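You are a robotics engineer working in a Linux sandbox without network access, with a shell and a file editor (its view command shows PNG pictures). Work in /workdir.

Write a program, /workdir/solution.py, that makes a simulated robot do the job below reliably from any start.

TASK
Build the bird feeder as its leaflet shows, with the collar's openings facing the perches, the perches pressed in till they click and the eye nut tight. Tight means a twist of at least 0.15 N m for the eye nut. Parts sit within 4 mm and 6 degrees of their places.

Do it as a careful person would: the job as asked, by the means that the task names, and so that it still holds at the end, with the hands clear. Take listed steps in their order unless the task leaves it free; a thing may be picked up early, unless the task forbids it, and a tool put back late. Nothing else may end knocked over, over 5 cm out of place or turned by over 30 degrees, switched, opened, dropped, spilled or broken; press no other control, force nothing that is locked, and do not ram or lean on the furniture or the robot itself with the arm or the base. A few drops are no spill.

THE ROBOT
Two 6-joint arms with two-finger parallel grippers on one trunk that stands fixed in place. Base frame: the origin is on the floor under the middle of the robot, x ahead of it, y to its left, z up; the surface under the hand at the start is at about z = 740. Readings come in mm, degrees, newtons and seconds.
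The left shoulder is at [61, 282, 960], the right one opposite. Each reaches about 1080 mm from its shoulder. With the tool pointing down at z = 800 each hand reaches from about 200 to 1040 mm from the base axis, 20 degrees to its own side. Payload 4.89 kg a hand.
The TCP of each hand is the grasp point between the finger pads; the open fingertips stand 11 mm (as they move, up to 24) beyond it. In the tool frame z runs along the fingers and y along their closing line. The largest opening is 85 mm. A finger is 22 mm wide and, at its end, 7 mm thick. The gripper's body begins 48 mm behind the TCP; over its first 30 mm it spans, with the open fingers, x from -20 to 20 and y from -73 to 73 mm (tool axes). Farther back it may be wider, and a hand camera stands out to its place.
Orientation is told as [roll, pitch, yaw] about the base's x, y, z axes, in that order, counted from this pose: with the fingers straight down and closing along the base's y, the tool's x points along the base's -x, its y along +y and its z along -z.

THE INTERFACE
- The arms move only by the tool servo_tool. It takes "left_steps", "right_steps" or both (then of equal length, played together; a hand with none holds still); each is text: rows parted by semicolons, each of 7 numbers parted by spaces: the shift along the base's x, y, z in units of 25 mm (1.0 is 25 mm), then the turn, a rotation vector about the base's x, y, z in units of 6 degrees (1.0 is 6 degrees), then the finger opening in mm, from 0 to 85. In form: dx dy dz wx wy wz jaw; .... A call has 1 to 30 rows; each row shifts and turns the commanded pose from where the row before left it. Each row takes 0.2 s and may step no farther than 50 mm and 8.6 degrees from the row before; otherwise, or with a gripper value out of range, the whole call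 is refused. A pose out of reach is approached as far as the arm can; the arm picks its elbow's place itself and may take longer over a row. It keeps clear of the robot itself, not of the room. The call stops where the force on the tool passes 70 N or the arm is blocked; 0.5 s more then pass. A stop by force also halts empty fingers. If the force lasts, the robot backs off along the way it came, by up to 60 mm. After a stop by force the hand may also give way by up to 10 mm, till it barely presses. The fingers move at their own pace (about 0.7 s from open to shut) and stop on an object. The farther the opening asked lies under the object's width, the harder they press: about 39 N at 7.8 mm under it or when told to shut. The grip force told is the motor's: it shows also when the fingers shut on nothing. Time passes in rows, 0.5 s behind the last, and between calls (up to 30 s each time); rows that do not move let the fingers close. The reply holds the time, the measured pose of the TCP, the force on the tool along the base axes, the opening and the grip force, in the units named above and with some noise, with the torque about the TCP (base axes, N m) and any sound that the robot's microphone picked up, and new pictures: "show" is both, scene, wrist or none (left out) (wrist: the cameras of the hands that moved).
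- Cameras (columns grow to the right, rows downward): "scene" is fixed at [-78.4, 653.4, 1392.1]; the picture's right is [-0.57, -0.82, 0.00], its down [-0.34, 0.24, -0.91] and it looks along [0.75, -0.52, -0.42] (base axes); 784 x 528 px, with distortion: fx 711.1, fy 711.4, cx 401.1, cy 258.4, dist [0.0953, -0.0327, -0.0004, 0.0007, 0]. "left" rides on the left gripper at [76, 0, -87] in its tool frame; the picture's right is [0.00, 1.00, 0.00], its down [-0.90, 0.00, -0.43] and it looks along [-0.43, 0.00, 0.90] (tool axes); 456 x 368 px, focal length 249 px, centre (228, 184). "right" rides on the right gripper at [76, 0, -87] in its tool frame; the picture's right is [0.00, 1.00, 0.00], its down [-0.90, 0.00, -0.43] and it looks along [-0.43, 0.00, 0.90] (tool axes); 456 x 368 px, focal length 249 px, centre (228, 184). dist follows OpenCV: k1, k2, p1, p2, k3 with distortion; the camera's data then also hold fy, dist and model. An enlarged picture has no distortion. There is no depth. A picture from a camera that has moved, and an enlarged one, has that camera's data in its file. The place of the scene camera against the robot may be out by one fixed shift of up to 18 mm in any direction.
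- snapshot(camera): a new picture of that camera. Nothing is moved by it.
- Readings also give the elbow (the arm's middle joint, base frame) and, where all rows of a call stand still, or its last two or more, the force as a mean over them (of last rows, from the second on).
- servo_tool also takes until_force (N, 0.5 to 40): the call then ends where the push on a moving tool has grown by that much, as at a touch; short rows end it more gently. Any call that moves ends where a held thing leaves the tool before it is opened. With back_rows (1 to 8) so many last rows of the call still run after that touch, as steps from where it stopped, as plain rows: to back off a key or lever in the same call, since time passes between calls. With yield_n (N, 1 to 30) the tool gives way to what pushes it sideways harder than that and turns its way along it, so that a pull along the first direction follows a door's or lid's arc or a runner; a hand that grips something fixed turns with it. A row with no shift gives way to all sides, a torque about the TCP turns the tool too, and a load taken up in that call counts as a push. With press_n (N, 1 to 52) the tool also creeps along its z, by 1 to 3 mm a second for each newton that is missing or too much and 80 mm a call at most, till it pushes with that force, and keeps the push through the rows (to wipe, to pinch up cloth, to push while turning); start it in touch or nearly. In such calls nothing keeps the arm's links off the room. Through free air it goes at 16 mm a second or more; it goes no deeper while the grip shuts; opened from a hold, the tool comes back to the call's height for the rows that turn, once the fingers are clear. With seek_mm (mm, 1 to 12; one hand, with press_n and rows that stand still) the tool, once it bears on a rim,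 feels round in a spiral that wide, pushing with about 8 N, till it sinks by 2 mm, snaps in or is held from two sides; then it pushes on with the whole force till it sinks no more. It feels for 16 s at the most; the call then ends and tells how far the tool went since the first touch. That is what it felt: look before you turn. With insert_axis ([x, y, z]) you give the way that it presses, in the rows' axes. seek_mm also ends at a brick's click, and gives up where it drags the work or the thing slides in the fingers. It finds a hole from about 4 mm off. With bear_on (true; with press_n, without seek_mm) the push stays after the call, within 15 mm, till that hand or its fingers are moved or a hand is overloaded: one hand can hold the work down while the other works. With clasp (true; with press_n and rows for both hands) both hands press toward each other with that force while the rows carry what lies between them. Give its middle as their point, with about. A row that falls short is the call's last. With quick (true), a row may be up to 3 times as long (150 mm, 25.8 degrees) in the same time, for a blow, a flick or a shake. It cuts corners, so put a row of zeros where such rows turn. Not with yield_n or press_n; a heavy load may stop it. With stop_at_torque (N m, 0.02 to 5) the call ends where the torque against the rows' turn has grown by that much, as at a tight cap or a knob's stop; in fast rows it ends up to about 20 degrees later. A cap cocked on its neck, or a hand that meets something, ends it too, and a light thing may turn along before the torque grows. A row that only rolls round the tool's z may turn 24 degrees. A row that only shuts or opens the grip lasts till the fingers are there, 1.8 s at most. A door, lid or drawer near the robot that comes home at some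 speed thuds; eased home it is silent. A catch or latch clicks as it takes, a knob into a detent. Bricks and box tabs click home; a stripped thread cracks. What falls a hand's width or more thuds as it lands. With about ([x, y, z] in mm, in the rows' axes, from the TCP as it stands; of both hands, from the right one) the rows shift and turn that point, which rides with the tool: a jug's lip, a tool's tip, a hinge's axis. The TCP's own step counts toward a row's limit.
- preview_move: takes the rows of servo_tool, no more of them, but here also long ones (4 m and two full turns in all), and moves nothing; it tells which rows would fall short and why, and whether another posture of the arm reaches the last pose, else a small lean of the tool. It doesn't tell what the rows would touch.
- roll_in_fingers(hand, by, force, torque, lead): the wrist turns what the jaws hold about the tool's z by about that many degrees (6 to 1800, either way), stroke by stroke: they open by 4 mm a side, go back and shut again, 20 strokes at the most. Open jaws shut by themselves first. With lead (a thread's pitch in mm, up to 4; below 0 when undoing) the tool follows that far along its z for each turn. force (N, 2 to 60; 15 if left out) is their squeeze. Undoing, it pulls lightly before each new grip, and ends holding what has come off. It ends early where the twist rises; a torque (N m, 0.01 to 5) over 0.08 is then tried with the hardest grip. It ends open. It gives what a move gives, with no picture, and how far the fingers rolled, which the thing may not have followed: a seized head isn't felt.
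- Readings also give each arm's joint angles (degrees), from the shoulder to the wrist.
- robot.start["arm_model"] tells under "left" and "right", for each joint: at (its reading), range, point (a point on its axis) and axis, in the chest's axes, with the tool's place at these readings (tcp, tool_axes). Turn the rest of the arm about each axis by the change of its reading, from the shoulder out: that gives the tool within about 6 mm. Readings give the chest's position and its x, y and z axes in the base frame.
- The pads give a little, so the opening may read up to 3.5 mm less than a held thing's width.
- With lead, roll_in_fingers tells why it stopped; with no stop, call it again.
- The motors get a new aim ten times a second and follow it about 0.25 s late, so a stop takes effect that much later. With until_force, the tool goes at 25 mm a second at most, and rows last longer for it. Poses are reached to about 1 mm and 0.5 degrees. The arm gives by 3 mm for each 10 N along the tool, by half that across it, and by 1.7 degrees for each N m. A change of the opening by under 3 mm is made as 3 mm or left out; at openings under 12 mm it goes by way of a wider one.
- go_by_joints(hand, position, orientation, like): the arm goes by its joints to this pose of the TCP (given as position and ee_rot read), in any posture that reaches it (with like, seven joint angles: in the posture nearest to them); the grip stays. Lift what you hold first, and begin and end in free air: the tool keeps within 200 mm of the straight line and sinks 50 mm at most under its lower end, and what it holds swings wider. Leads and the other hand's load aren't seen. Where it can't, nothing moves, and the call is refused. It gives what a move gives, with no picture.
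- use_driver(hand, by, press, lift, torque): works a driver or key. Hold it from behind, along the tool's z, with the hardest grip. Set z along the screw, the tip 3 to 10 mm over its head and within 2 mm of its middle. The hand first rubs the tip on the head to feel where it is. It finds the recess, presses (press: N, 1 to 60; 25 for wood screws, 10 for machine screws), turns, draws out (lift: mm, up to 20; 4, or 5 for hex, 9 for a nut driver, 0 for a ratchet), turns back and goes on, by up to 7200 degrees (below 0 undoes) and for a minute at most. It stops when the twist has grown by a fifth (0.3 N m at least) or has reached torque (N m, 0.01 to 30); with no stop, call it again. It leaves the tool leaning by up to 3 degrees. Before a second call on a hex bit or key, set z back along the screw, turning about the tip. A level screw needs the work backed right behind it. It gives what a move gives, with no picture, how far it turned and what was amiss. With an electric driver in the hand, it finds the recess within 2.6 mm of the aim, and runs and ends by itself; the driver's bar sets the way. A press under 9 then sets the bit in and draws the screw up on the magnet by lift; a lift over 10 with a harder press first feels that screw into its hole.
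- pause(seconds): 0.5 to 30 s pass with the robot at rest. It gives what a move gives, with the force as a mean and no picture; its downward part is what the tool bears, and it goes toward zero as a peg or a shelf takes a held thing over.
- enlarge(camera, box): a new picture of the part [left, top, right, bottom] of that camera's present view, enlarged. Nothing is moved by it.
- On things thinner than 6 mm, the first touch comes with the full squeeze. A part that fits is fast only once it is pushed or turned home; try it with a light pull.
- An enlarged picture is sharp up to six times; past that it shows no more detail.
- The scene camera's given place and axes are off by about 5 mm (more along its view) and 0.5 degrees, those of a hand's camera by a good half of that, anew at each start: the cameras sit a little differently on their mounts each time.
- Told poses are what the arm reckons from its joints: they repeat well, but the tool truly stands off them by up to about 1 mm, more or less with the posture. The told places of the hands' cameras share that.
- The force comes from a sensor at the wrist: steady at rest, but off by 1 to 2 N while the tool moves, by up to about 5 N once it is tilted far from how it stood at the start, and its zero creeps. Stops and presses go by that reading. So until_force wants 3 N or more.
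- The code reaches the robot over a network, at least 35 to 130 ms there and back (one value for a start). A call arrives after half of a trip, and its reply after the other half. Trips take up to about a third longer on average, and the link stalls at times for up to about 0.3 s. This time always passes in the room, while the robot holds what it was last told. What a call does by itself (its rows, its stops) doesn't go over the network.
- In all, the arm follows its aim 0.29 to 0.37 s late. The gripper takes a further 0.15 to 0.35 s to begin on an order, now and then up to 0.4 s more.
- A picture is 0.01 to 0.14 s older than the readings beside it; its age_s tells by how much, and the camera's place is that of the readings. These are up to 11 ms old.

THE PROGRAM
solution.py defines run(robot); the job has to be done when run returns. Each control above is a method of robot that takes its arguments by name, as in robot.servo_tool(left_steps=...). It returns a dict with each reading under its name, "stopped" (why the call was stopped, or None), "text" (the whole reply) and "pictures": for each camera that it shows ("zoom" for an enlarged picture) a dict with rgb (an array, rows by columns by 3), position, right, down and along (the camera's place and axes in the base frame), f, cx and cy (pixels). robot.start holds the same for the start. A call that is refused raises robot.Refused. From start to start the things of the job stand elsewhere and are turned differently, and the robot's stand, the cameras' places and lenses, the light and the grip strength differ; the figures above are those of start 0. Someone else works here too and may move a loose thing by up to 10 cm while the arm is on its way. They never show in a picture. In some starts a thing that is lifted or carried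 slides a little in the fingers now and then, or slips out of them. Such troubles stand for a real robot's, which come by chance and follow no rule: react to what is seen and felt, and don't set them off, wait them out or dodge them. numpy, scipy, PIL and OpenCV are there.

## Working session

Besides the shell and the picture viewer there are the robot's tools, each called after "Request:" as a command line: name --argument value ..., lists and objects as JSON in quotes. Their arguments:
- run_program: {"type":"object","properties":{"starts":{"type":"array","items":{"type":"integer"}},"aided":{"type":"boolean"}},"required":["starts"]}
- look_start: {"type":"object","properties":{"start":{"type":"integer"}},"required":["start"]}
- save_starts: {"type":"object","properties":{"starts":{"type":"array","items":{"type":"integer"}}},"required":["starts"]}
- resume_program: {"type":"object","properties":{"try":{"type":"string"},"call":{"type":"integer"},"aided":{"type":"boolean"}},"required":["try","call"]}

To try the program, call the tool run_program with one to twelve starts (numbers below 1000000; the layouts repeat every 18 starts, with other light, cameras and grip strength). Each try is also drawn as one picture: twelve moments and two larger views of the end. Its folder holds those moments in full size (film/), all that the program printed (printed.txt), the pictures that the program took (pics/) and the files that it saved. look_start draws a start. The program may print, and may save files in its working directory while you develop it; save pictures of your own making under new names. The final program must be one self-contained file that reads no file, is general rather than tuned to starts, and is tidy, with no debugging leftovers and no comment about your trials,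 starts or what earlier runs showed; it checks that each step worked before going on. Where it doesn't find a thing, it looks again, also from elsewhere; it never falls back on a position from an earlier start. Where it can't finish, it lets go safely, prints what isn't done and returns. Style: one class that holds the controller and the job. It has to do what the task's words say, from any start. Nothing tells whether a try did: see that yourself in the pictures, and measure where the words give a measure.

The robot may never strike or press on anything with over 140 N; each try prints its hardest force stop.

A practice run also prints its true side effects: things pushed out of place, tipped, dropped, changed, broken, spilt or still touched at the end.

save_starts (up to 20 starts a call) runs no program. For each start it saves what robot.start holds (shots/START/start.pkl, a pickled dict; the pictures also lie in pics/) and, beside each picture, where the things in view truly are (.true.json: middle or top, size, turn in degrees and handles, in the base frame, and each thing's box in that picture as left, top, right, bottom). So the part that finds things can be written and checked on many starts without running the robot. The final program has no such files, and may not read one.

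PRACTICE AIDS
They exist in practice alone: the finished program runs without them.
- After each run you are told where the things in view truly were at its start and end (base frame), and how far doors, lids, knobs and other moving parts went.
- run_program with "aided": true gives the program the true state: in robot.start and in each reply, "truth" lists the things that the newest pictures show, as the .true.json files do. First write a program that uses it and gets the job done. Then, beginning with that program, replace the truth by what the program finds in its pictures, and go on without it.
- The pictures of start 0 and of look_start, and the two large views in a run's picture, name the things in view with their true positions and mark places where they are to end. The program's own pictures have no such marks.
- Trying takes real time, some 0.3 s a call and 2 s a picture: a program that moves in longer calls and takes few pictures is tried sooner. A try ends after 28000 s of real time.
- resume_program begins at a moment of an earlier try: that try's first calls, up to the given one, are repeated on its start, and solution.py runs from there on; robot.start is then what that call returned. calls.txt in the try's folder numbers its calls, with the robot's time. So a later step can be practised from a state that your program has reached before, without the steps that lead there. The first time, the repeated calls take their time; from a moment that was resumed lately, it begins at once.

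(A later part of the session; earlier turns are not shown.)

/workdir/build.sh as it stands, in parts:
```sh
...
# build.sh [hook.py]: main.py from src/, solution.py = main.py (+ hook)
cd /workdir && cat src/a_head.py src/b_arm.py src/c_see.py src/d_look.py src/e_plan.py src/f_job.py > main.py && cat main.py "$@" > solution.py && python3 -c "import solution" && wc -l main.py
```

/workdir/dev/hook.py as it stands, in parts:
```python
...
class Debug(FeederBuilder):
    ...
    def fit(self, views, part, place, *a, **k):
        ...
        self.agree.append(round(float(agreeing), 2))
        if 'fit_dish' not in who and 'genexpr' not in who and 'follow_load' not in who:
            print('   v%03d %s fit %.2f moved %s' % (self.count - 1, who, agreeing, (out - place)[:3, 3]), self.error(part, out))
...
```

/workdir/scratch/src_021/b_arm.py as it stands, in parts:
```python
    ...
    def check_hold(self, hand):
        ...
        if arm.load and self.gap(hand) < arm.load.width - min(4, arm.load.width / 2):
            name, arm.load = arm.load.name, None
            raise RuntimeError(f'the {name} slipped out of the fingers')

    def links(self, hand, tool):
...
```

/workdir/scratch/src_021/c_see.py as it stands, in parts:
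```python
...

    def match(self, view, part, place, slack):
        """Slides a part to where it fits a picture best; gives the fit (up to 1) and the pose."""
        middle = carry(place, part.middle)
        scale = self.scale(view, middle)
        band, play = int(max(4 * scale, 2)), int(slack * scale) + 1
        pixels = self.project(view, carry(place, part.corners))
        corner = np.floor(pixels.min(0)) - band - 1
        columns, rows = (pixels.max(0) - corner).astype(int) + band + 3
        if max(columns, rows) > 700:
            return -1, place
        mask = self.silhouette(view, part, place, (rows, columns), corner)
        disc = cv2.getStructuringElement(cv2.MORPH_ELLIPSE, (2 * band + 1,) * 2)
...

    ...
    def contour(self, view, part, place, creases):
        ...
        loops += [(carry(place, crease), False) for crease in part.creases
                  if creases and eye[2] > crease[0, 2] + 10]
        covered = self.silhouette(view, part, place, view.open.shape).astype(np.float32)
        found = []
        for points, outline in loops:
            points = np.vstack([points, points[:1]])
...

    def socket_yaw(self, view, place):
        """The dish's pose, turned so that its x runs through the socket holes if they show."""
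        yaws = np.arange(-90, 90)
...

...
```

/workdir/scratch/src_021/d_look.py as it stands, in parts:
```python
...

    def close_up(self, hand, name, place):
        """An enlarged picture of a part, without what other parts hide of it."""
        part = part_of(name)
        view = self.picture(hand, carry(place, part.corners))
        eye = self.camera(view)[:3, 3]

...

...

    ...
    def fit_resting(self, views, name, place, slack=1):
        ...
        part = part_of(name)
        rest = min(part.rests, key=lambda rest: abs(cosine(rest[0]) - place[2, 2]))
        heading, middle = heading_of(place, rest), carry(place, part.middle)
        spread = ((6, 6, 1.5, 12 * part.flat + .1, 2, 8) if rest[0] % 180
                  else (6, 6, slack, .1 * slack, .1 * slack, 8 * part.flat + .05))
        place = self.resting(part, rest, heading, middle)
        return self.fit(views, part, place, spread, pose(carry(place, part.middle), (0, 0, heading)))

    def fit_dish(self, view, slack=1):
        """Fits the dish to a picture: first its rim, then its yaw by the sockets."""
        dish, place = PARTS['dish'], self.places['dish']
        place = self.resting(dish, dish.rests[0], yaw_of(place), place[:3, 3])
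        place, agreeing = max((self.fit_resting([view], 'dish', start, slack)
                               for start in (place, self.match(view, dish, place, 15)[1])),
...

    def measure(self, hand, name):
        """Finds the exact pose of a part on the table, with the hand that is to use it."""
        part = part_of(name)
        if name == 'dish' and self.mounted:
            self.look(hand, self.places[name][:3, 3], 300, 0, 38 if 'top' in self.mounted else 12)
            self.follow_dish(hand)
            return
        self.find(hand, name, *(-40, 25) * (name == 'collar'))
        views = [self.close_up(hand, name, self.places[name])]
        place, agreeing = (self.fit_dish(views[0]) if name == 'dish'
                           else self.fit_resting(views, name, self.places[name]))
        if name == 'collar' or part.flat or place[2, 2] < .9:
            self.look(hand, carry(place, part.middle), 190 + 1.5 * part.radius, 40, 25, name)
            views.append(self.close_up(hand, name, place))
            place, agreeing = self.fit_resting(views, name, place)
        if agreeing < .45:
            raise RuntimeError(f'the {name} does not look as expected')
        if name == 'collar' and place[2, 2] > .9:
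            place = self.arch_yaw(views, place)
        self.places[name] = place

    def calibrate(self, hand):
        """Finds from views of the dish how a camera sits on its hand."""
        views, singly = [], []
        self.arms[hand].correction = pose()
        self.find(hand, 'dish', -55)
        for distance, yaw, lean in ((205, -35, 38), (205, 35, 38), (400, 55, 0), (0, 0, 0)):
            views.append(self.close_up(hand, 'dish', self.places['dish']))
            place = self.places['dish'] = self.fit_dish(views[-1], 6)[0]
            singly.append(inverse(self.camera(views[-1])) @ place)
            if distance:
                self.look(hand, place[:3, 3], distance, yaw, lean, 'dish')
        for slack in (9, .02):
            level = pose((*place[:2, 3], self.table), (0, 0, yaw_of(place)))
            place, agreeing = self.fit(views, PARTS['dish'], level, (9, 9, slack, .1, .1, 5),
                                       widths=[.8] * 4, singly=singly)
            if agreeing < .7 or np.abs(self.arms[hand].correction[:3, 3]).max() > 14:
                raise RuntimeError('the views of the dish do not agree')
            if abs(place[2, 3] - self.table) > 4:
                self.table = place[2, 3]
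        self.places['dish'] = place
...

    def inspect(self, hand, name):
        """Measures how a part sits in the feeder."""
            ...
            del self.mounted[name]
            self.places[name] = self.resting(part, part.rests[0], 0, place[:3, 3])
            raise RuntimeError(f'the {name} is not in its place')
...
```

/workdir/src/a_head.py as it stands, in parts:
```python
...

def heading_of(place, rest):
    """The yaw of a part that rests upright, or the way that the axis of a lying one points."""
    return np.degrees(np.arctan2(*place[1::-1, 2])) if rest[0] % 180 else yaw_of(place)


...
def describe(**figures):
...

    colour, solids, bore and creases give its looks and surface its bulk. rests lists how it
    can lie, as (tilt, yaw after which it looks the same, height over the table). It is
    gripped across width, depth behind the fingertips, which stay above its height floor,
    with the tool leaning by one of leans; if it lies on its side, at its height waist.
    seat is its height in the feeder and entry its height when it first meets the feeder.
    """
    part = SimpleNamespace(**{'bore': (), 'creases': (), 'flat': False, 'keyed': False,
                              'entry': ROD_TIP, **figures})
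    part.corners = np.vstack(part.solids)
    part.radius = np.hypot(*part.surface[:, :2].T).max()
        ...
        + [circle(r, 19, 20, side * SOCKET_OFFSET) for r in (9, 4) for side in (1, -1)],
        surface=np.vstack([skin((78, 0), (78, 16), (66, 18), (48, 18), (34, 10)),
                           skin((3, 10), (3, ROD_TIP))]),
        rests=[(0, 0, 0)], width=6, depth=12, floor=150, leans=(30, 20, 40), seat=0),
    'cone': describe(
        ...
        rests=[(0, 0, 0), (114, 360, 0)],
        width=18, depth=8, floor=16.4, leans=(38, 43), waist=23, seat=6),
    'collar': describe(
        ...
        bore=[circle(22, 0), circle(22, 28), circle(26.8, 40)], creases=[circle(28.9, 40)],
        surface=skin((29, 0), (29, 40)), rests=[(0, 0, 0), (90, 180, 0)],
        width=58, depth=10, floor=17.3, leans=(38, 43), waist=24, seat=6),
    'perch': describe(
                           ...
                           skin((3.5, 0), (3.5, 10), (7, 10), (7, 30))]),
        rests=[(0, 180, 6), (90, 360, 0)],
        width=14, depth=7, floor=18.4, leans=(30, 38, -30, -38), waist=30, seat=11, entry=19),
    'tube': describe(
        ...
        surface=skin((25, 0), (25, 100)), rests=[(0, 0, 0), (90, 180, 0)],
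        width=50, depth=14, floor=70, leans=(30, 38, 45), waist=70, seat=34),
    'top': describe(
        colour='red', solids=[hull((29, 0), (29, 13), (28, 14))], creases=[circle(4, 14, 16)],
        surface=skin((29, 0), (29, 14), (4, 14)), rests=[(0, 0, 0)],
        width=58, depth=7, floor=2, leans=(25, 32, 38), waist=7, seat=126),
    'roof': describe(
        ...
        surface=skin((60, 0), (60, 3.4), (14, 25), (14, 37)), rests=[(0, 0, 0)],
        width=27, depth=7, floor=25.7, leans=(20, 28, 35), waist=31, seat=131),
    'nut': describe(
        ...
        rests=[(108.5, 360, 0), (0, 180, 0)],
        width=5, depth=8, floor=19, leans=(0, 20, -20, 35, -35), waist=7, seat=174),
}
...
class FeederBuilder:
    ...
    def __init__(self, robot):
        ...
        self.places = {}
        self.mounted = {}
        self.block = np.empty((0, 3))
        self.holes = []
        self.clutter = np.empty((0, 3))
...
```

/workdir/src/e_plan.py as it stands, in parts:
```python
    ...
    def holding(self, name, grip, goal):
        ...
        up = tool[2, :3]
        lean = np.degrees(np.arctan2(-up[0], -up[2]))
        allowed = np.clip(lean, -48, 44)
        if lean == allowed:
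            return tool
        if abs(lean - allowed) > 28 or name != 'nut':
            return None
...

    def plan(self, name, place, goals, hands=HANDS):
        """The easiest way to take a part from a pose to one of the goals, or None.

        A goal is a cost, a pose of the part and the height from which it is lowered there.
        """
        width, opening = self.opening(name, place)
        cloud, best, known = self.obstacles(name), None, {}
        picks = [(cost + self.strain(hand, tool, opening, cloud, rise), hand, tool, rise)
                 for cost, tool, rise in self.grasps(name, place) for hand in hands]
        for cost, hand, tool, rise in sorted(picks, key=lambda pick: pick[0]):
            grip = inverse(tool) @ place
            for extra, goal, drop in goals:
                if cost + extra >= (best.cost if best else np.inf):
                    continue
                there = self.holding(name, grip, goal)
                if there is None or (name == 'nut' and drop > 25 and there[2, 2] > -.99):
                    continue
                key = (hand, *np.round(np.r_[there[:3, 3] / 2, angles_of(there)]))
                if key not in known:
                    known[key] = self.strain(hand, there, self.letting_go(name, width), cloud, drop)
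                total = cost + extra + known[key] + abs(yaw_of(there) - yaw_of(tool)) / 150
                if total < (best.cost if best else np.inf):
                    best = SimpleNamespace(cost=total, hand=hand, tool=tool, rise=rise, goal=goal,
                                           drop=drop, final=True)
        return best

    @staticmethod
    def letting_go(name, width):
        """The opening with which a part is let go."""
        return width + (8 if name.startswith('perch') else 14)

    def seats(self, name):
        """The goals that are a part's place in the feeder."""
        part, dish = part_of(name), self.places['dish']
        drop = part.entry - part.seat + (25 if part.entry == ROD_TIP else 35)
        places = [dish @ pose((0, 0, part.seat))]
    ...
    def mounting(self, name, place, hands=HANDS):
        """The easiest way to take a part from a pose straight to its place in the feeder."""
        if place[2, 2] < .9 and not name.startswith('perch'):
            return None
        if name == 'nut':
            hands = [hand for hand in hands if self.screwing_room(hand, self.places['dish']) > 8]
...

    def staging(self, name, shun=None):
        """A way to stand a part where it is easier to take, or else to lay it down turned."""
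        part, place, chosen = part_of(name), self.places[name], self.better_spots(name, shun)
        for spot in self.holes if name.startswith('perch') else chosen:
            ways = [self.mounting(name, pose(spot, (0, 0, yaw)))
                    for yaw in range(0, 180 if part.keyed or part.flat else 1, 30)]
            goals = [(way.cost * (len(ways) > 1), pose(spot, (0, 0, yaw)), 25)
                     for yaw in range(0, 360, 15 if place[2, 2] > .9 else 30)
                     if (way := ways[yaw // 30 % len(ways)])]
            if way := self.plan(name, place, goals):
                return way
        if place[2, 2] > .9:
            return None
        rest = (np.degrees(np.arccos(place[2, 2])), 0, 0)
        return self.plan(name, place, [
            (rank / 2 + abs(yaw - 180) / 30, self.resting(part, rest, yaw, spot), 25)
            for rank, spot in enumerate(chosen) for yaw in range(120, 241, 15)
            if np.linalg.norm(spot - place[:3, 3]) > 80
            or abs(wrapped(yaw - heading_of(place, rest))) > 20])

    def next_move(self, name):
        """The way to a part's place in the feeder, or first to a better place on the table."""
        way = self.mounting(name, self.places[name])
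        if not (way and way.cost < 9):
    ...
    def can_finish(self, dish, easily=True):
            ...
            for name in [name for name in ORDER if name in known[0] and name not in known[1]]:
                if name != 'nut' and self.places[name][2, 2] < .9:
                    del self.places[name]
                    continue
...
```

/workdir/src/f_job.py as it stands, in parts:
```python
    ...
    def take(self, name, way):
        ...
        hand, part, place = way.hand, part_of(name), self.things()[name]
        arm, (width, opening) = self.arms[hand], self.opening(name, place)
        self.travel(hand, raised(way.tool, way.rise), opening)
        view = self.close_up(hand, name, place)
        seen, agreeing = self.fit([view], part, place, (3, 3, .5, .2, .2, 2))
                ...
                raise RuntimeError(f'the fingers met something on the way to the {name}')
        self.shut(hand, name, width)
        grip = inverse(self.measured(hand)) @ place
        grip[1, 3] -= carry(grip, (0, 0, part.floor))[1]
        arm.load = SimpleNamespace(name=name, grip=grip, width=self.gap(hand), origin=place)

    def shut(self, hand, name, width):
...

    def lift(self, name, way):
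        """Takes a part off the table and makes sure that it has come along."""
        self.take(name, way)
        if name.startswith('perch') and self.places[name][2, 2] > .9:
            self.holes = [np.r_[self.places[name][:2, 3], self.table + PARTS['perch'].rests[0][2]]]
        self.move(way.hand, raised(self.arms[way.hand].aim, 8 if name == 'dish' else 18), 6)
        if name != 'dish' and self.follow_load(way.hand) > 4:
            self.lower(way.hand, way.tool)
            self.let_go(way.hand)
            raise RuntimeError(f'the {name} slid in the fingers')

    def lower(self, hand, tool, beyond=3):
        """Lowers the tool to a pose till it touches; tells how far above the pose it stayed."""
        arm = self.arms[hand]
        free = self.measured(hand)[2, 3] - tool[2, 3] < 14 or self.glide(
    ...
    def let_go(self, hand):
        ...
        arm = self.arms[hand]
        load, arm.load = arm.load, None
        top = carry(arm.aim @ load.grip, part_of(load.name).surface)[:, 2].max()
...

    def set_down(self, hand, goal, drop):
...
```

```bash
cd /workdir/scratch; cp -r ../src src_022; python3 - <<'E'
from ed import *
A='src/a_head.py'; E='src/e_plan.py'; F='src/f_job.py'; D='src/d_look.py'; C='src/c_see.py'
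sub(A,'''def heading_of(place, rest):
    """The yaw of a part that rests upright, or the way that the axis of a lying one points."""
    return np.degrees(np.arctan2(*place[1::-1, 2])) if rest[0] % 180 else yaw_of(place)
''','''def bearing_of(direction):
    return np.degrees(np.arctan2(direction[1], direction[0]))


def tilt_of(place):
    return np.degrees(np.arctan2(np.hypot(*place[:2, 2]), place[2, 2]))


def upright(place):
    return place[2, 2] > .9


def heading_of(place, rest):
    """The yaw of a part that stands on an end, or the way that the axis of a lying one points."""
    return bearing_of(place[:, 2]) if rest[0] % 180 else yaw_of(place)


def nearest_rest(rests, place):
    return min(rests, key=lambda rest: abs(rest[0] - tilt_of(place)))
''')
sub(A,'''    colour, solids, bore and creases give its looks and surface its bulk. rests lists how it
    can lie, as (tilt, yaw after which it looks the same, height over the table). It is
    gripped across width, depth behind the fingertips, which stay above its height floor,
    with the tool leaning by one of leans; if it lies on its side, at its height waist.
    seat is its height in the feeder and entry its height when it first meets the feeder.
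    """
    part = SimpleNamespace(**{'bore': (), 'creases': (), 'flat': False, 'keyed': False,
                              'entry': ROD_TIP, **figures})
''','''    colour, solids, bore, creases and underside give its looks and surface its bulk. rests
    lists how it can lie, as (tilt, yaw after which it looks the same, height over the table).
    Upright, it is gripped across width, depth behind the fingertips, which stay above its
    height floor, with the tool leaning by one of leans; otherwise at one of its pinches,
    each (point, turn of the fingers from across its axis, width). seat is its height in the
    feeder and entry its height when it first meets the feeder.
    """
    part = SimpleNamespace(**{'bore': (), 'creases': (), 'underside': (), 'pinches': (),
                              'flat': False, 'keyed': False, 'entry': ROD_TIP, **figures})
''')
sub(A,"""        surface=np.vstack([skin((78, 0), (78, 16), (66, 18), (48, 18), (34, 10)),
                           skin((3, 10), (3, ROD_TIP))]),
""","""        surface=np.vstack([skin((78, 0), (78, 16), (74, 16), (70, 6), (36, 6), (34, 10)),
                           skin((3, 10), (3, ROD_TIP))]
                          + [skin((9, 6), (9, 19), (4, 19), place=pose((x, 0, 0)))
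                             for x in (SOCKET_OFFSET, -SOCKET_OFFSET)]),
""")
sub(A,"leans=(38, 43), waist=23, seat=6","leans=(38, 43), seat=6,\n        pinches=[((0, 0, 23), 0, 18)]")
sub(A,"leans=(38, 43), waist=24, seat=6","leans=(38, 43), seat=6,\n        pinches=[((0, 0, 24), 0, 58)]")
sub(A,"waist=30, seat=11, entry=19","seat=11, entry=19,\n        pinches=[((0, 0, 30), 0, 60), ((0, 0, 12), 0, 14),\n                 ((0, 19, 30), 90, 12), ((0, -19, 30), 90, 12)]")
sub(A,"rests=[(0, 180, 6), (90, 360, 0)]","rests=[(0, 180, 6), (90, 360, 0), (109, 360, 0)]")
sub(A,"waist=70, seat=34","seat=34,\n        pinches=[((0, 0, 70), 0, 50), ((0, 0, 35), 0, 50)]")
sub(A,"waist=7, seat=126","seat=126,\n        pinches=[((0, 0, 13), 0, 58)]")
sub(A,"(4, 14)), rests=[(0, 0, 0)],","(4, 14)), rests=[(0, 0, 0), (90, 180, 0)],\n        underside=[circle(29, 0), circle(25.6, 0)],")
sub(A,"        surface=skin((29, 0), (29, 40)), rests","        underside=[circle(28.9, 0), circle(22, 0)],\n        surface=skin((29, 0), (29, 40)), rests")
sub(A,"waist=31, seat=131","seat=131,\n        pinches=[((0, 0, 31), 0, 27)]")
sub(A,"waist=7, seat=174","seat=174,\n        pinches=[((0, 0, 7), 0, 25)]")

method(E,'opening','''
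    def at_rest(self, name, place):
        """Whether a part rests on the table, or stands in the block, in one of its usual ways."""
        part = part_of(name)
        rest, lowest = nearest_rest(part.rests, place), carry(place, part.surface)[:, 2].min()
        return (abs(tilt_of(place) - rest[0]) < 8 and abs(lowest - self.table - rest[2]) < 5
                and not (part.flat and abs(place[2, 1]) > .14))
''')
method(E,'grasps','''
    def upright_grasps(self, name, place):
        """The ways to take an upright part."""
        part = part_of(name)
        floor = NUT_HOME + 1.5 if name == 'dish' and 'roof' in self.mounted else part.floor
        opening = self.letting_go(name, part.width) if name in self.mounted else part.width + 24
        yaws = yaw_of(place) + np.array([90, -90]) if part.flat else np.arange(-150, 151, 15)
        for yaw, (rank, lean) in itertools.product(yaws, enumerate(part.leans)):
            point = (0, 0, floor + part.depth * cosine(lean) + 11 * sine(abs(lean)))
            tool = tool_pose(carry(place, point), (0, -lean, wrapped(yaw)))
            yield SimpleNamespace(
                cost=.4 * rank, point=point, width=part.width, opening=opening,
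                tool=tool @ pose((0, 0, part.depth - fingertip(part.width))))

    def fallen_grasps(self, name, place):
        """The ways to take a part that lies on its side or stands on its head."""
        part, lying = part_of(name), place[2, 2] > -.97
        ground = max(carry(place, part.surface)[:, 2].min() - 1.5, self.table)
        yaws = bearing_of(place[:, 2]) + np.array([0, 180]) if lying else np.arange(-90, 91, 30)
        spins = (0, 20, -20) if lying and not part.flat else (0,)
        for (rank, (point, turn, width)), yaw, lean, spin, play in itertools.product(
                enumerate(part.pinches), yaws, (-50, -44, -36, -20, 0, 20, 36, 44), spins, (24, 11)):
            middle = carry(place, point)
            headroom = middle[2] - ground - 1.8 - 11 * sine(abs(lean))
            depth = np.clip(headroom / cosine(lean), 5, 9)
            middle[2] += max(depth * cosine(lean) - headroom, 0)
            tool = tool_pose((0, 0, 0), (0, -lean, wrapped(yaw + turn)))
            tool = pose(middle, spin * place[:3, 2]) @ tool
            yield SimpleNamespace(
                cost=rank + abs(spin) / 20 + 24 / play - 1, point=point, width=width,
                opening=width + play, tool=tool @ pose((0, 0, depth - fingertip(width))))
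''')
sub(E,"""        lean = np.degrees(np.arctan2(-up[0], -up[2]))
        allowed = np.clip(lean, -48, 44)
""","""        lean = np.degrees(np.arctan2(-up[0], -up[2]))
        allowed = np.clip(lean, -48, 44)
        if abs(up[1]) > .45:
            return None
""")
method(E,'plan','''
    def plan(self, name, place, goals, hands=HANDS):
        """The easiest way to take a part from a pose to one of the goals, or None.

        A goal is a cost, a pose of the part and the height from which it is lowered there.
        """
        if not goals:
            return None
        cloud, top = self.obstacles(name), carry(place, part_of(name).surface)[:, 2].max()
        picks, best, known = [], None, {}
        grasps = self.upright_grasps if upright(place) else self.fallen_grasps
        for grasp, hand in itertools.product(grasps(name, place), hands):
            tips = carry(grasp.tool, [(x, 0, fingertip(grasp.width)) for x in (-11, 11)])
            pick = SimpleNamespace(**vars(grasp), hand=hand, rise=top + 12 - tips[:, 2].min())
            pick.opening = min(pick.opening, 85)
            pick.cost += (self.strain(hand, pick.tool, pick.opening, cloud, pick.rise)
                          + 10 * abs(pick.tool[:3, 1] @ place[:3, 2]) * upright(place))
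            picks.append(pick)
        for pick in sorted(picks, key=lambda pick: pick.cost):
            grip, opening = inverse(pick.tool) @ place, self.letting_go(name, pick.width)
            for extra, goal, drop in goals:
                if pick.cost + extra >= (best.cost if best else np.inf):
                    continue
                there = self.holding(name, grip, goal)
                if there is None or (name == 'nut' and drop > 25 and there[2, 2] > -.99):
                    continue
                key = (pick.hand, opening, *np.round(np.r_[there[:3, 3] / 2, angles_of(there)]))
                if key not in known:
                    known[key] = self.strain(pick.hand, there, opening, cloud, drop)
                cost = pick.cost + extra + known[key] + abs(yaw_of(there) - yaw_of(pick.tool)) / 150
                if cost < (best.cost if best else np.inf):
                    best = SimpleNamespace(**{**vars(pick), 'cost': cost}, goal=goal, drop=drop,
                                           final=True)
        return best
''')
sub(E,"""        if place[2, 2] < .9 and not name.startswith('perch'):
            return None
""","""        if not self.at_rest(name, place) or not (upright(place) or name.startswith('perch')):
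            return None
""")
method(E,'staging','''
    def staging(self, name, shun=None):
        """A way to stand a part where it is easier to take, or else to lay it down turned."""
        part, place, spots = part_of(name), self.places[name], self.better_spots(name, shun)
        holes = self.holes if upright(place) or self.at_rest(name, place) else []
        for spot in holes if name.startswith('perch') else spots:
            ways = [self.mounting(name, pose(spot, (0, 0, yaw)))
                    for yaw in range(0, 180 if part.keyed or part.flat else 1, 30)]
            goals = [(way.cost * (len(ways) > 1), pose(spot, (0, 0, yaw)), 25)
                     for yaw in range(0, 360, 15 if upright(place) else 30)
                     if (way := ways[yaw // 30 % len(ways)])]
            if way := self.plan(name, place, goals):
                return way
        lying = [rest for rest in part.rests if rest[0] % 180]
        if upright(place) or not lying:
            return None
        rest = nearest_rest(lying, place)
        return self.plan(name, place, [
            (rank / 2 + abs(yaw - 180) / 30, self.resting(part, rest, yaw, spot), 25)
            for rank, spot in enumerate(spots) for yaw in range(120, 241, 15)
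            if np.linalg.norm(spot - place[:3, 3]) > 80 or not self.at_rest(name, place)
            or abs(wrapped(yaw - heading_of(place, rest))) > 20])
''')
sub(E,"""                if name != 'nut' and self.places[name][2, 2] < .9:
""","""                place = self.places[name]
                if not (self.at_rest(name, place) and (upright(place) or name == 'nut')):
""")
sub(F,"""        arm, (width, opening) = self.arms[hand], self.opening(name, place)
        self.travel(hand, raised(way.tool, way.rise), opening)
""","""        self.travel(hand, raised(way.tool, way.rise), way.opening)
""")
sub(F,"""        self.shut(hand, name, width)
        grip = inverse(self.measured(hand)) @ place
        grip[1, 3] -= carry(grip, (0, 0, part.floor))[1]
        arm.load = SimpleNamespace(name=name, grip=grip, width=self.gap(hand), origin=place)
""","""        self.shut(hand, name, way.width)
        grip = inverse(self.measured(hand)) @ place
        grip[1, 3] -= carry(grip, way.point)[1]
        self.arms[hand].load = SimpleNamespace(name=name, grip=grip, width=self.gap(hand),
                                               origin=place)
""")
method(F,'lift','''
    def lift(self, name, way):
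        """Takes a part off the table and makes sure that it has come along."""
        self.take(name, way)
        place = self.places[name]
        standing = upright(place) and self.at_rest(name, place)
        if standing and name.startswith('perch'):
            self.holes = [np.r_[place[:2, 3], self.table + PARTS['perch'].rests[0][2]]]
        self.move(way.hand, raised(self.arms[way.hand].aim, 8 if name == 'dish' else 18), 6)
        if name != 'dish' and self.follow_load(way.hand) > 4 and standing:
            self.lower(way.hand, way.tool)
            self.let_go(way.hand)
            raise RuntimeError(f'the {name} slid in the fingers')
''')
sub(F,"""        self.travel(hand, raised(tool, drop))
        if load.name.startswith('perch') and goal[2, 2] > .9:""","""        if tool is None:
            raise RuntimeError(f'the {load.name} has turned too far in the fingers')
        self.travel(hand, raised(tool, drop))
        if load.name.startswith('perch') and upright(goal):""")
sub(F,"        rest = min(part.rests, key=lambda rest: abs(cosine(rest[0]) - goal[2, 2]))\n","        rest = nearest_rest(part.rests, goal)\n")
sub(D,"        rest = min(part.rests, key=lambda rest: abs(cosine(rest[0]) - place[2, 2]))\n","        rest = nearest_rest(part.rests, place)\n")
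sub(C,"""                  if creases and eye[2] > crease[0, 2] + 10]
""","""                  if creases and eye[2] > crease[0, 2] + 10]
        loops += [(carry(place, crease), False) for crease in part.underside
                  if creases and eye[2] < -10]
""")
E
cd ..; grep -n "2, 2\] [<>] \.9" src/*.py; ./build.sh; cd scratch; (python3 t_lie.py 2 24 perch_2 > /tmp/l1 &  python3 t_lie.py 2 14 collar > /tmp/l2; wait); cat /tmp/l1 /tmp/l2
```

```text
src/a_head.py:53:    return place[2, 2] > .9
src/d_look.py:73:        if all(place is not None and place[2, 2] > .9 for place in perches):
src/d_look.py:161:        if name == 'collar' or part.flat or place[2, 2] < .9:
src/d_look.py:167:        if name == 'collar' and place[2, 2] > .9:
1643 main.py
15 [797.  86.] h  82 l6 r4  1s
4 [914.  20.] h  56 l7 l4  1s
12 [872. 141.] h-107 l3 l4  1s
12 [803.   9.] h 118 l4 l4  1s
13 [773. 205.] h -15 l6 l6 l2  2s
9 [942. 185.] h 170 l2 l3  1s
6 [785. 249.] h  43 l9  0s
3 [977. 186.] h -98 l6 l6 r3  1s
14 [712. 206.] h-104 l6 r3  1s
5 [946. 276.] h -77 l4 l3  1s
12 [815. 164.] h  22 l4 l4  1s
3 [863.  72.] h 105 l5 l6 r3  1s
17 [913.  -0.] h  21 l6 l3  1s
1 [1060.    4.] h -75 FAIL near:[(306, 'tube'), (320, 'collar')] block 90 0s
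14 [807. 266.] h 140 l4 l6 r3  1s
12 [809.  13.] h-156 l4  0s
12 [879. 129.] h -94 l4 l4  1s
14 [776. 338.] h  71 l5 r3  1s
16 [849. 259.] h-114 l2 l8 l5  1s
4 [890.  11.] h-118 r4 l4  1s
14 [904. 277.] h 166 l6 r3  1s
17 [873.  95.] h -23 l7 l3  1s
5 [965. 177.] h  -2 l5 l3  1s
6 [844. 107.] h  85 l4 l6  1s
15 [820. 222.] h  82 l4 r2  2s
4 [715.   3.] h  60 l6 r2  2s
15 [773. 258.] h -39 l3 l4 r2  12s
12 [1035.  -56.] h 140 l8 r2  2s
4 [670.  89.] h -33 r7 r2  2s
8 [872. -91.] h -22 r4 r4 r2  14s
7 [1057.   71.] h  69 FAIL near:[(205, 'perch 2'), (268, 'perch 1')] block 167 7s
8 [ 960. -133.] h-143 r6 r2  2s
4 [712.  69.] h 120 r5 r2  2s
16 [674. -71.] h  95 r4 r2  2s
8 [ 751. -225.] h  37 r3 r4 r2  15s
3 [678.  47.] h  42 l6 l2  1s
1 [736. -90.] h  19 l4 l4 r2  14s
12 [993. -48.] h 102 l7 r2  2s
```

```bash
cd /workdir/scratch; sed -i 's/place\[2, 2\] > \.9 for place/upright(place) for place/; s/or place\[2, 2\] < \.9:/or not upright(place):/; s/and place\[2, 2\] > \.9:/and upright(place):/' ../src/d_look.py; python3 - <<'E'
from off import *
for s,name,xy,h in ((1,'perch 2',(1060,4),-75),(7,'collar',(1057,71),69)):
    b=builder(s); b.places=places(b,s); b.find_block()
    top=((b.cells[...,0]>615)&(b.cells[...,0]<1200)&(b.cells[...,1]>-560)&(b.cells[...,1]<370)).astype(np.uint8)
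    b.room=10*cv2.distanceTransform(top,cv2.DIST_L2,5)
    part=part_of(name); T=b.resting(part,part.rests[1],h,np.array([*xy,0.])); T[:2,3]=xy; b.places[name]=T; C=b.obstacles(name)
    out=[]
    for g in b.fallen_grasps(name,T):
        for hand in HANDS:
            r=b.links(hand,g.tool); out.append((round(r[0]),round(r[1]),hand,g.point,angles_of(g.tool).round().tolist(),g.opening,b.clearances(hand,g.tool,g.opening,C).round(1).tolist()))
    for o in sorted(out,reverse=True)[:8]: print(o)
E
```

```text
(18, -11, 'right', (0, -19, 30), [0.0, 50.0, -165.0], 36, [1.8, 12.7, 19.1, 21.2, 41.1, 17.3, 87.8, -44.9, -45.0, 11.5, 47.1])
(18, -11, 'right', (0, -19, 30), [0.0, 50.0, -165.0], 23, [1.0, 12.0, 18.3, 21.2, 41.1, 17.3, 87.8, -44.9, -45.0, 11.5, 47.1])
(11, 167, 'right', (0, -19, 30), [0.0, -44.0, 15.0], 36, [1.9, 14.5, 22.7, 27.9, 52.2, 93.4, -2.3, -50.2, -50.9, 39.1, 64.5])
(11, 167, 'right', (0, -19, 30), [0.0, -44.0, 15.0], 23, [1.1, 13.7, 21.8, 27.9, 52.2, 93.4, -2.3, -50.2, -50.9, 39.1, 64.5])
(11, -11, 'right', (0, -19, 30), [0.0, 44.0, -165.0], 36, [1.9, 14.5, 22.7, 27.9, 52.2, 28.4, 94.7, -50.2, -50.9, 39.1, 64.5])
(11, -11, 'right', (0, -19, 30), [0.0, 44.0, -165.0], 23, [1.1, 13.7, 21.8, 27.9, 52.2, 28.4, 94.7, -50.2, -50.9, 39.1, 64.5])
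(-5, 167, 'right', (0, -19, 30), [0.0, -36.0, 15.0], 36, [2.0, 16.7, 27.0, 36.5, 66.2, 96.0, 13.9, -50.1, -34.6, 79.0, 114.9])
(-5, 167, 'right', (0, -19, 30), [0.0, -36.0, 15.0], 23, [1.1, 15.8, 26.1, 36.5, 66.2, 96.0, 13.9, -50.1, -34.6, 79.0, 114.9])
(-51, 89, 'left', (0, 0, 24), [-20.0, 0.0, 69.0], 82, [9.7, 26.1, 37.6, 52.3, 96.0, 96.0, 96.0, 148.0, 148.0, 148.0, 147.7])
(-51, 89, 'left', (0, 0, 24), [-20.0, 0.0, 69.0], 69, [7.7, 24.1, 35.5, 54.5, 96.0, 96.0, 96.0, 148.0, 148.0, 148.0, 147.7])
(-51, 67, 'left', (0, 0, 24), [20.0, -0.0, -111.0], 82, [9.7, 26.1, 37.6, 52.3, 96.0, 96.0, 96.0, 148.0, 148.0, 148.0, 147.7])
(-51, 67, 'left', (0, 0, 24), [20.0, -0.0, -111.0], 69, [7.7, 24.1, 35.5, 54.5, 96.0, 96.0, 96.0, 148.0, 148.0, 148.0, 147.7])
(-56, 84, 'left', (0, 0, 24), [-21.0, -19.0, 76.0], 82, [6.3, 20.8, 29.4, 42.7, 95.2, 96.0, 69.7, 148.0, 148.0, 148.0, 137.4])
(-56, 84, 'left', (0, 0, 24), [-21.0, -19.0, 76.0], 69, [4.5, 18.9, 27.6, 44.9, 95.2, 96.0, 69.7, 148.0, 148.0, 148.0, 137.4])
(-56, 72, 'left', (0, 0, 24), [21.0, 19.0, -104.0], 82, [6.3, 20.8, 29.4, 42.7, 95.2, 83.4, 96.0, 148.0, 148.0, 148.0, 137.4])
(-56, 72, 'left', (0, 0, 24), [21.0, 19.0, -104.0], 69, [4.5, 18.9, 27.6, 44.9, 95.2, 83.4, 96.0, 148.0, 148.0, 148.0, 137.4])
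```

```bash
cd /workdir/scratch; python3 - <<'E'
from ed import *
A='src/a_head.py'; E='src/e_plan.py'; F='src/f_job.py'; D='src/d_look.py'; C='src/c_see.py'
# search: compare in the picture
sub(C,"""                middle = carry(place, part.middle)
                if score < least or any(
                        np.linalg.norm(carry(there, other.middle) - middle) < max(25, .8 * part.radius)
                        and (other is part or self.match(view, other, there, 6)[0] > score - .1)
                        for other, there in others):
                    continue
""","""                middle = carry(place, part.middle)
                pixel, close = self.project(view, middle), max(22, .8 * part.radius)
                if score < least or any(
                        np.linalg.norm(self.project(view, carry(there, other.middle)) - pixel)
                        < close * self.scale(view, middle)
                        and self.match(view, other, there, 6)[0] > score - .1 - .2 * (other is part)
                        for other, there in others):
                    continue
""")
sub(C,"""    def socket_yaw(self, view, place):
""","""    def triangulate(self, views, part, place, slack):
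        \"\"\"Shifts a part to where it fits several pictures; gives the fit (up to 1) and the pose.\"\"\"
        middle, scores, crossings, eyes = carry(place, part.middle), [], [], []
        for view in views:
            score, shifted = self.match(view, part, place, slack)
            eyes.append(self.camera(view)[:3, 3] - middle)
            ray = carry(shifted, part.middle) - middle - eyes[-1]
            crossings.append(np.eye(3) - np.outer(ray, ray) / (ray @ ray))
            scores.append(score)
        rows = np.vstack(crossings)
        wanted = np.concatenate([crossing @ eye for crossing, eye in zip(crossings, eyes)])
        shift = np.linalg.lstsq(rows, wanted, rcond=None)[0]
        place = pose(shift) @ place
        sunk = max(self.table - 3 - carry(place, part.corners)[:, 2].min(), 0)
        return np.mean(scores) - (np.linalg.norm(rows @ shift - wanted) + sunk) / 80, place

    def fit_anyhow(self, views, part, point):
        \"\"\"Fits a part that is turned in any way, somewhere near a point.\"\"\"
        def turned(place, turn):
            return place @ pose(part.middle, turn) @ pose(-part.middle)

        def best(options, count):
            return [place for _, place in sorted(options, key=lambda option: -option[0])[:count]]

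        rolls = range(-60, 91, 30) if part.flat else (0,)
        options = [
            self.triangulate(views, part, pose(point, (0, 0, yaw)) @ pose(turn=(0, tilt, 0))
                             @ pose(turn=(0, 0, roll)) @ pose(-part.middle), 22)
            for tilt in (0, 25, 50, 70, 90, 110, 135, 160, 180) for roll in rolls
            for yaw in np.linspace(0, 360, int(12 * sine(tilt)) + 1, endpoint=False)]
        turns = [(0, 0, 0), *np.eye(3)[:2 + part.flat], *-np.eye(3)[:2 + part.flat]]
        for step, count in ((12, 16), (9, 10), (5, 6)):
            options = [max((self.triangulate(views, part, turned(place, step * np.array(turn)), 6)
                            for turn in turns), key=lambda option: option[0])
                       for place in best(options, count)]
        flips = [(0, 0, 0)] + [(0, 180, 0)] * bool(part.underside)
        return max((self.fit(views, part, turned(place, flip), (3, 3, 3, 4, 4, 4))
                    for place in best(options, 4) for flip in flips), key=lambda option: option[1])

    def socket_yaw(self, view, place):
""")
sub(D,'''    def close_up(self, hand, name, place):
        """An enlarged picture of a part, without what other parts hide of it."""
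        part = part_of(name)
        view = self.picture(hand, carry(place, part.corners))
''','''    def close_up(self, hand, name, place, margin=0):
        """An enlarged picture of a part, without what other parts hide of it."""
        corners = carry(place, part_of(name).corners)
        view = self.picture(hand, np.vstack([corners + shift for shift in (
            *margin * np.eye(3), *-margin * np.eye(3))]))
''')
method(D,'measure','''
    def measure(self, hand, name):
        """Finds the exact pose of a loose part, with the hand that is to use it."""
        part = part_of(name)
        if name == 'dish' and self.mounted:
            self.look(hand, self.places[name][:3, 3], 300, 0, 38 if 'top' in self.mounted else 12)
            self.follow_dish(hand)
            return
        self.find(hand, name, *(-40, 25) * (name == 'collar'))
        views = [self.close_up(hand, name, self.places[name])]
        place, agreeing = (self.fit_dish(views[0]) if name == 'dish'
                           else self.fit_resting(views, name, self.places[name]))
        fallen = name in self.fallen or not (upright(place) or name == 'nut')
        if (name == 'collar' or part.flat) and not fallen:
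            self.look(hand, carry(place, part.middle), 190 + 1.5 * part.radius, 40, 25, name)
            views.append(self.close_up(hand, name, place))
            place, agreeing = self.fit_resting(views, name, place)
        if name != 'dish' and (fallen or agreeing < .55):
            views, place, agreeing = self.examine(hand, name)
        if agreeing < .45:
            if name != 'dish':
                del self.places[name]
            raise RuntimeError(f'the {name} does not look as expected')
        self.places[name] = place
        if name == 'collar' and upright(place) and self.at_rest(name, place):
            self.places[name] = self.arch_yaw(views, place)

    def examine(self, hand, name):
        """Views and fits a part that may have fallen in any way, also onto other things."""
        part, place, views = part_of(name), self.places[name], []
        for yaw, lean in ((0, 0), (-50, 25), (50, 25)):
            self.look(hand, carry(place, part.middle), 210 + part.radius, yaw, lean, name)
            views.append(self.close_up(hand, name, place, 25))
        place, agreeing = self.fit_anyhow(views, part, carry(place, part.middle))
        if self.at_rest(name, place):
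            flat, share = self.fit_resting(views, name, place)
            if share > agreeing - .05:
                return views, flat, share
        return views, place, agreeing
''')
method(D,'calibrate','''
    def dish_before(self, view):
        """The dish's pose before a camera whose seat on its hand is not known yet."""
        arm, options = self.arms[view.hand], []
        for depth in (8, -8, 0):
            arm.correction = pose((0, 0, depth))
            place, agreeing = self.fit_dish(view, 6)
            options.append((agreeing, inverse(self.camera(view)) @ place))
        return max(options, key=lambda option: option[0])[1]

    def calibrate(self, hand):
        """Finds from views of the dish how a camera sits on its hand."""
        views, singly = [], []
        self.arms[hand].correction = pose()
        self.find(hand, 'dish', -55)
        for distance, yaw, lean in ((205, -35, 38), (205, 35, 38), (400, 55, 0), (0, 0, 0)):
            views.append(self.close_up(hand, 'dish', self.places['dish'], 3))
            singly.append(self.dish_before(views[-1]))
            place = self.places['dish'] = self.camera(views[-1]) @ singly[-1]
            if distance:
                self.look(hand, place[:3, 3], distance, yaw, lean, 'dish')
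        for slack in (9, .02):
            level = pose((*place[:2, 3], self.table), (0, 0, yaw_of(place)))
            place, agreeing = self.fit(views, PARTS['dish'], level, (9, 9, slack, .1, .1, 5),
                                       widths=[.8] * 4, singly=singly)
            if agreeing < .7 or np.abs(self.arms[hand].correction[:3, 3]).max() > 18:
                raise RuntimeError('the views of the dish do not agree')
            if abs(place[2, 3] - self.table) > 5:
                self.table = place[2, 3]
        self.places['dish'] = place
''')
sub(A,"        self.mounted = {}\n","        self.mounted = {}\n        self.fallen = set()\n")
sub('src/b_arm.py',"""            name, arm.load = arm.load.name, None
""","""            name, arm.load = arm.load.name, None
            self.fallen.add(name)
""")
sub(F,"""        self.travel(hand, raised(way.goal @ inverse(self.arms[hand].load.grip), way.drop))
        self.mounted[name] = seat
""","""        above = raised(way.goal @ inverse(self.arms[hand].load.grip), way.drop)
        try:
            self.travel(hand, above)
        finally:
            if np.linalg.norm((self.measured(hand) - above)[:2, 3]) < 50:
                self.mounted[name] = seat
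""")
E
cd ..; ./build.sh; cd scratch; cat > t_cal5.py <<'E'
from off import *
import re
for run in sys.argv[1:]:
    recs=[pickle.load(open(f,'rb')) for f in sorted(glob.glob(f'/workdir/runs/{run}/v0[0-3]*.pkl'))]
    ks=[k for k,d in enumerate(recs) if d['stack'][-3:]==['calibrate','close_up','picture'] or d['stack'][-2:]==['calibrate','close_up'] or ('calibrate' in d['stack'] and 'close_up' in d['stack'])]
    for i in range(0,len(ks),4):
        b,_,d=load(run,ks[i]); hand=d['hand']; views=[];singly=[]; t=time.time()
        for k in ks[i:i+4]:
            d=recs[k]; views.append(b.develop(hand,d['data'],d['gap'])); singly.append(b.dish_before(views[-1])); place=b.places['dish']=b.camera(views[-1])@singly[-1]
        o=''
        for slack in (9,.02):
            level=pose((*place[:2,3],b.table),(0,0,yaw_of(place)))
            place,ag=b.fit(views,PARTS['dish'],level,(9,9,slack,.1,.1,5),widths=[.8]*4,singly=singly); o+=' z%.1f ag%.2f'%(place[2,3],ag)
        print(run,hand,o,b.arms[hand].correction[:3,3],'%.1fs'%(time.time()-t))
E
python3 t_cal5.py 022_start111 021_start41 022_start100 022_start104
```

```text
1718 main.py
022_start111 left  z744.0 ag0.91 z740.0 ag0.91 [ 1.4  -1.48  3.51] 0.6s
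022_start111 right  z741.4 ag0.93 z740.0 ag0.93 [-2.48 -2.12  9.38] 0.6s
022_start111 right  z742.4 ag0.94 z740.0 ag0.93 [-2.78 -2.26  9.25] 0.6s
022_start111 right  z741.3 ag0.93 z740.0 ag0.93 [-2.71 -1.8   9.28] 0.6s
022_start111 right  z741.7 ag0.93 z740.0 ag0.93 [-2.52 -2.2   9.28] 0.6s
021_start41 left  z740.1 ag0.95 z740.0 ag0.95 [-2.12  2.33  5.08] 0.6s
021_start41 left  z740.2 ag0.95 z740.0 ag0.95 [-2.15  2.08  5.24] 0.6s
021_start41 right  z740.9 ag0.92 z740.0 ag0.92 [ 0.16 -2.51 -1.52] 0.6s
022_start100 left  z740.1 ag0.94 z740.0 ag0.94 [ 0.33 -1.64 -2.72] 0.6s
022_start100 right  z740.8 ag0.92 z740.0 ag0.91 [ 3.1   1.27 -2.05] 0.6s
022_start104 left  z739.7 ag0.92 z740.0 ag0.92 [-1.11  1.01  3.95] 0.5s
022_start104 right  z739.8 ag0.94 z740.0 ag0.94 [ 1.48 -1.36  6.05] 0.6s
```

```bash
cd /workdir/scratch; python3 - <<'E'
from ed import *
F='src/f_job.py'; D='src/d_look.py'; B='src/b_arm.py'; C='src/c_see.py'
sub(D,'abs(place[2, 3] - self.table) > 5','abs(place[2, 3] - self.table) > 8')
sub(B,"""            name, arm.load = arm.load.name, None
            self.fallen.add(name)
            raise RuntimeError(f'the {name} slipped out of the fingers')
""","""            load, arm.load = arm.load, None
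            self.places[load.name] = self.settled(load.name, self.measured(hand) @ load.grip)
            self.fallen.add(load.name)
            raise RuntimeError(f'the {load.name} slipped out of the fingers')
""")
sub(C,"""    def match(self, view, part, place, slack):
""","""    def settled(self, name, place):
        \"\"\"The resting pose on the table that is nearest to a pose.\"\"\"
        part = part_of(name)
        rest = nearest_rest(part.rests, place)
        return self.resting(part, rest, heading_of(place, rest), carry(place, part.middle))

    def match(self, view, part, place, slack):
""")
sub(F,"""        place = self.measured(hand) @ load.grip
        rest = nearest_rest(part.rests, goal)
        self.places[load.name] = self.resting(part, rest, heading_of(place, rest),
                                              carry(place, part.middle))
""","""        place = self.measured(hand) @ load.grip
        self.places[load.name] = self.settled(load.name, place)
""")
sub(F,"        part, tool = part_of(load.name), self.holding(load.name, load.grip, goal)\n","        tool = self.holding(load.name, load.grip, goal)\n")
sub(D,"""        rest = nearest_rest(part.rests, place)
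        heading, middle = heading_of(place, rest), carry(place, part.middle)
""","""        rest, place = nearest_rest(part.rests, place), self.settled(name, place)
""")
sub(D,"""        place = self.resting(part, rest, heading, middle)
        return self.fit(views, part, place, spread, pose(carry(place, part.middle), (0, 0, heading)))
""","""        pivot = pose(carry(place, part.middle), (0, 0, heading_of(place, rest)))
        return self.fit(views, part, place, spread, pivot)
""")
sub(D,"""        dish, place = PARTS['dish'], self.places['dish']
        place = self.resting(dish, dish.rests[0], yaw_of(place), place[:3, 3])
""","""        dish, place = PARTS['dish'], self.settled('dish', self.places['dish'])
""")
sub(D,"self.places[name] = self.resting(part, part.rests[0], 0, place[:3, 3])","self.places[name] = self.settled(name, place)")
E
cat > ../dev/drop.py <<'E'

# ======== recovery test: lets go of each carried part once, on purpose (development only)
class Dropper(Debug):
    fuse = None; after = None; broken = False; t0 = time.time(); wanted = None
    def travel(self, hand, target, opening=None):
        load = self.arms[hand].load
        self.fuse = None
        if load and load.name == self.wanted and sys._getframe(1).f_code.co_name in ('insert', 'trial'):
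            self.wanted = None
            rows = np.linalg.norm((target - self.arms[hand].aim)[:3, 3]) / 25
            self.fuse = hand, int(rows * self.dice.uniform(.3, 1.05))
        try: super().travel(hand, target, opening)
        finally: self.fuse = None
    def use(self, control, **kw):
        if time.time() - self.t0 > 3600: raise KeyboardInterrupt
        if self.fuse and self.fuse[0] + '_steps' in kw:
            hand, n = self.fuse; rows = kw[hand + '_steps'].split(';')
            if n >= len(rows): self.fuse = hand, n - len(rows)
            else:
                load = self.arms[hand].load; self.fuse = None
                wide = min(self.gap(hand) + 14, 85)
                rows = rows[:max(n - 2, 0)] + [' '.join(r.split()[:6] + [str(wide)]) for r in rows[max(n - 2, 0):n + 2]]
                kw[hand + '_steps'] = ';'.join(rows)
                super().use(control, **kw)
                r = super().use(control, **{hand + '_steps': ';'.join(['0 0 0 0 0 0 0'] * 7)})
                print('DROPPED', load.name, 'from', load.origin[:3, 3], 'tool at', r[hand + '_position'], 'dish', self.places['dish'][:2, 3])
                r = dict(r, stopped='dropped'); self.after = load.name
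                return r
        return super().use(control, **kw)
    def develop(self, hand, data, gap):
        view = super().develop(hand, data, gap)
        seen = [t for t in self.truth if self.after and NAMES.get(t['name']) == self.after.split()[0]]
        if len(seen) > str(self.after).startswith('perch'):
            self.landed = [(t['centre'], t['tilt'], int(np.hypot(*(t['centre'][:2] - self.places['dish'][:2, 3])))) for t in seen if not (t['name'] == 'perch' and t['tilt'] < 3 and len([u for u in seen if u['tilt'] >= 3]))]
            print('LANDED', self.after, self.landed); self.after = None
        return view
    def trial(self, name):
        if self.troubled: self.measure(self.nearest('dish'), 'dish')
        way = self.fetch(name)
        if self.wanted:
            self.travel(way.hand, raised(way.goal @ inverse(self.arms[way.hand].load.grip), way.drop))
        self.put_aside(way.hand)
    def build(self):
        self.dice = np.random.default_rng(int(self.robot.start['pictures']['left']['rgb'].sum()) % 100000)
        self.persist(self.survey)
        for hand in HANDS: self.persist(self.calibrate, hand)
        self.persist(lambda: self.measure(self.nearest('nut'), 'nut'))
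        self.persist(self.place_dish)
        for name in ORDER:
            self.wanted, self.landed, t, k = name, None, self.reading['time_s'], self.count
            try:
                self.persist(self.trial if self.broken and not name.startswith('perch') else self.mount, name, tries=6); ok = 'OK'
            except RuntimeError:
                ok = 'FAILED'; self.broken |= name in ('collar', 'tube', 'top', 'roof')
                self.clear_hands()
            print('RESULT', name, ok, 'undropped' if self.wanted or not self.landed and not self.after else self.landed, 'pics %d-%d' % (k, self.count), '%ds' % (self.reading['time_s'] - t))
            self.after = None
TIME_LIMIT = 4000
def run(robot):
    t = time.time()
    try: Dropper(Proxy(robot)).build()
    except KeyboardInterrupt: print('OUT OF REAL TIME')
    print('real time %.0f' % (time.time() - t))
    print(' ' * 2600 + '.')
E
cd ..; python3 - <<'E'
import sys; sys.path.insert(0,'scratch')
from ed import *
sub('dev/hook.py',"if 'fit_dish' not in who and","if 'fit_dish' not in who and 'fit_anyhow' not in who and")
sub('dev/hook.py',"    def inspect(self, hand, name):","""    def examine(self, hand, name):
        t = time.time(); views, place, agreeing = super().examine(hand, name)
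        print('   v%03d EXAMINED %.2f rest %d %.0fs' % (self.count - 1, agreeing, self.at_rest(name, place), time.time() - t), self.error(part_of(name), place))
        return views, place, agreeing
    def inspect(self, hand, name):""")
E
./build.sh dev/hook.py dev/drop.py; cd scratch; cat > t_any.py <<'E'
from off import *
# t_any.py RUN name k1,k2[,k3] ... : general fit on recorded views
run,name=sys.argv[1],sys.argv[2].replace('_',' '); part=part_of(name); ims=[]
for ks in sys.argv[3:]:
    ks=[int(k) for k in ks.split(',')]; b,_,d=load(run,ks[0]); place=b.places[name]; views=[]; recs=[]
    for k in ks:
        d=load(run,k)[2]; recs.append(d); v=b.develop(d['hand'],d['data'],d['gap']); views.append(v)
        eye=b.camera(v)[:3,3]; dist=lambda n,T: np.linalg.norm(carry(T,part_of(n).middle)-eye)
        b.hide(v,{o:T for o,T in b.things().items() if o not in (name,'dish') and dist(o,T)<dist(name,place)})
    t=time.time(); T,ag=b.fit_anyhow(views,part,carry(place,part.middle))
    F=T@pose(part.middle,(0,180,0))@pose(-part.middle); ag2=b.fit(views,part,F,(3,3,3,4,4,4))[1]
    print(ks,'%.0fs ag %.2f flipped %.2f'%(time.time()-t,ag,ag2),carry(T,part.middle),'tilt %.0f'%tilt_of(T),'rest',b.at_rest(name,T),[(x['centre'],x['tilt']) for x in d['truth'] if NAMES.get(x['name'])==name.split()[0]])
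    ims+=[draw(b,v,d['data']['rgb'],{name:T}) for v,d in zip(views,recs)]
tile(ims,min(len(ims),6),scale=.6 if len(ims)>4 else .9)
E
python3 t_any.py 021_start36 perch_1 48,49;  python3 t_any.py 021_start32 collar 40,41 44,45;  python3 t_any.py 021_start41 collar 67,68 70,71 75,76
```

```text
1721 main.py
[48, 49] 19s ag 0.96 flipped 0.25 [775.25 170.11 762.2 ] tilt 90 rest False [([731.0, 193.0, 764.0], 0), ([775.0, 170.0, 763.0], 90)]
[40, 41] 5s ag 0.77 flipped 0.68 [ 934.77 -135.59  766.99] tilt 93 rest True [([935.0, -135.0, 769.0], 88)]
[44, 45] 6s ag 0.79 flipped 0.71 [ 934.65 -135.15  767.05] tilt 93 rest True [([935.0, -135.0, 769.0], 88)]
[67, 68] 7s ag 0.87 flipped 0.76 [901.56  50.74 767.06] tilt 91 rest True [([901.0, 50.0, 768.0], 90)]
[70, 71] 8s ag 0.93 flipped 0.77 [901.46  49.23 766.56] tilt 90 rest True [([901.0, 50.0, 768.0], 90)]
[75, 76] 7s ag 0.89 flipped 0.70 [740.21  78.55 759.37] tilt 1 rest True [([740.0, 78.0, 760.0], 0)]
```

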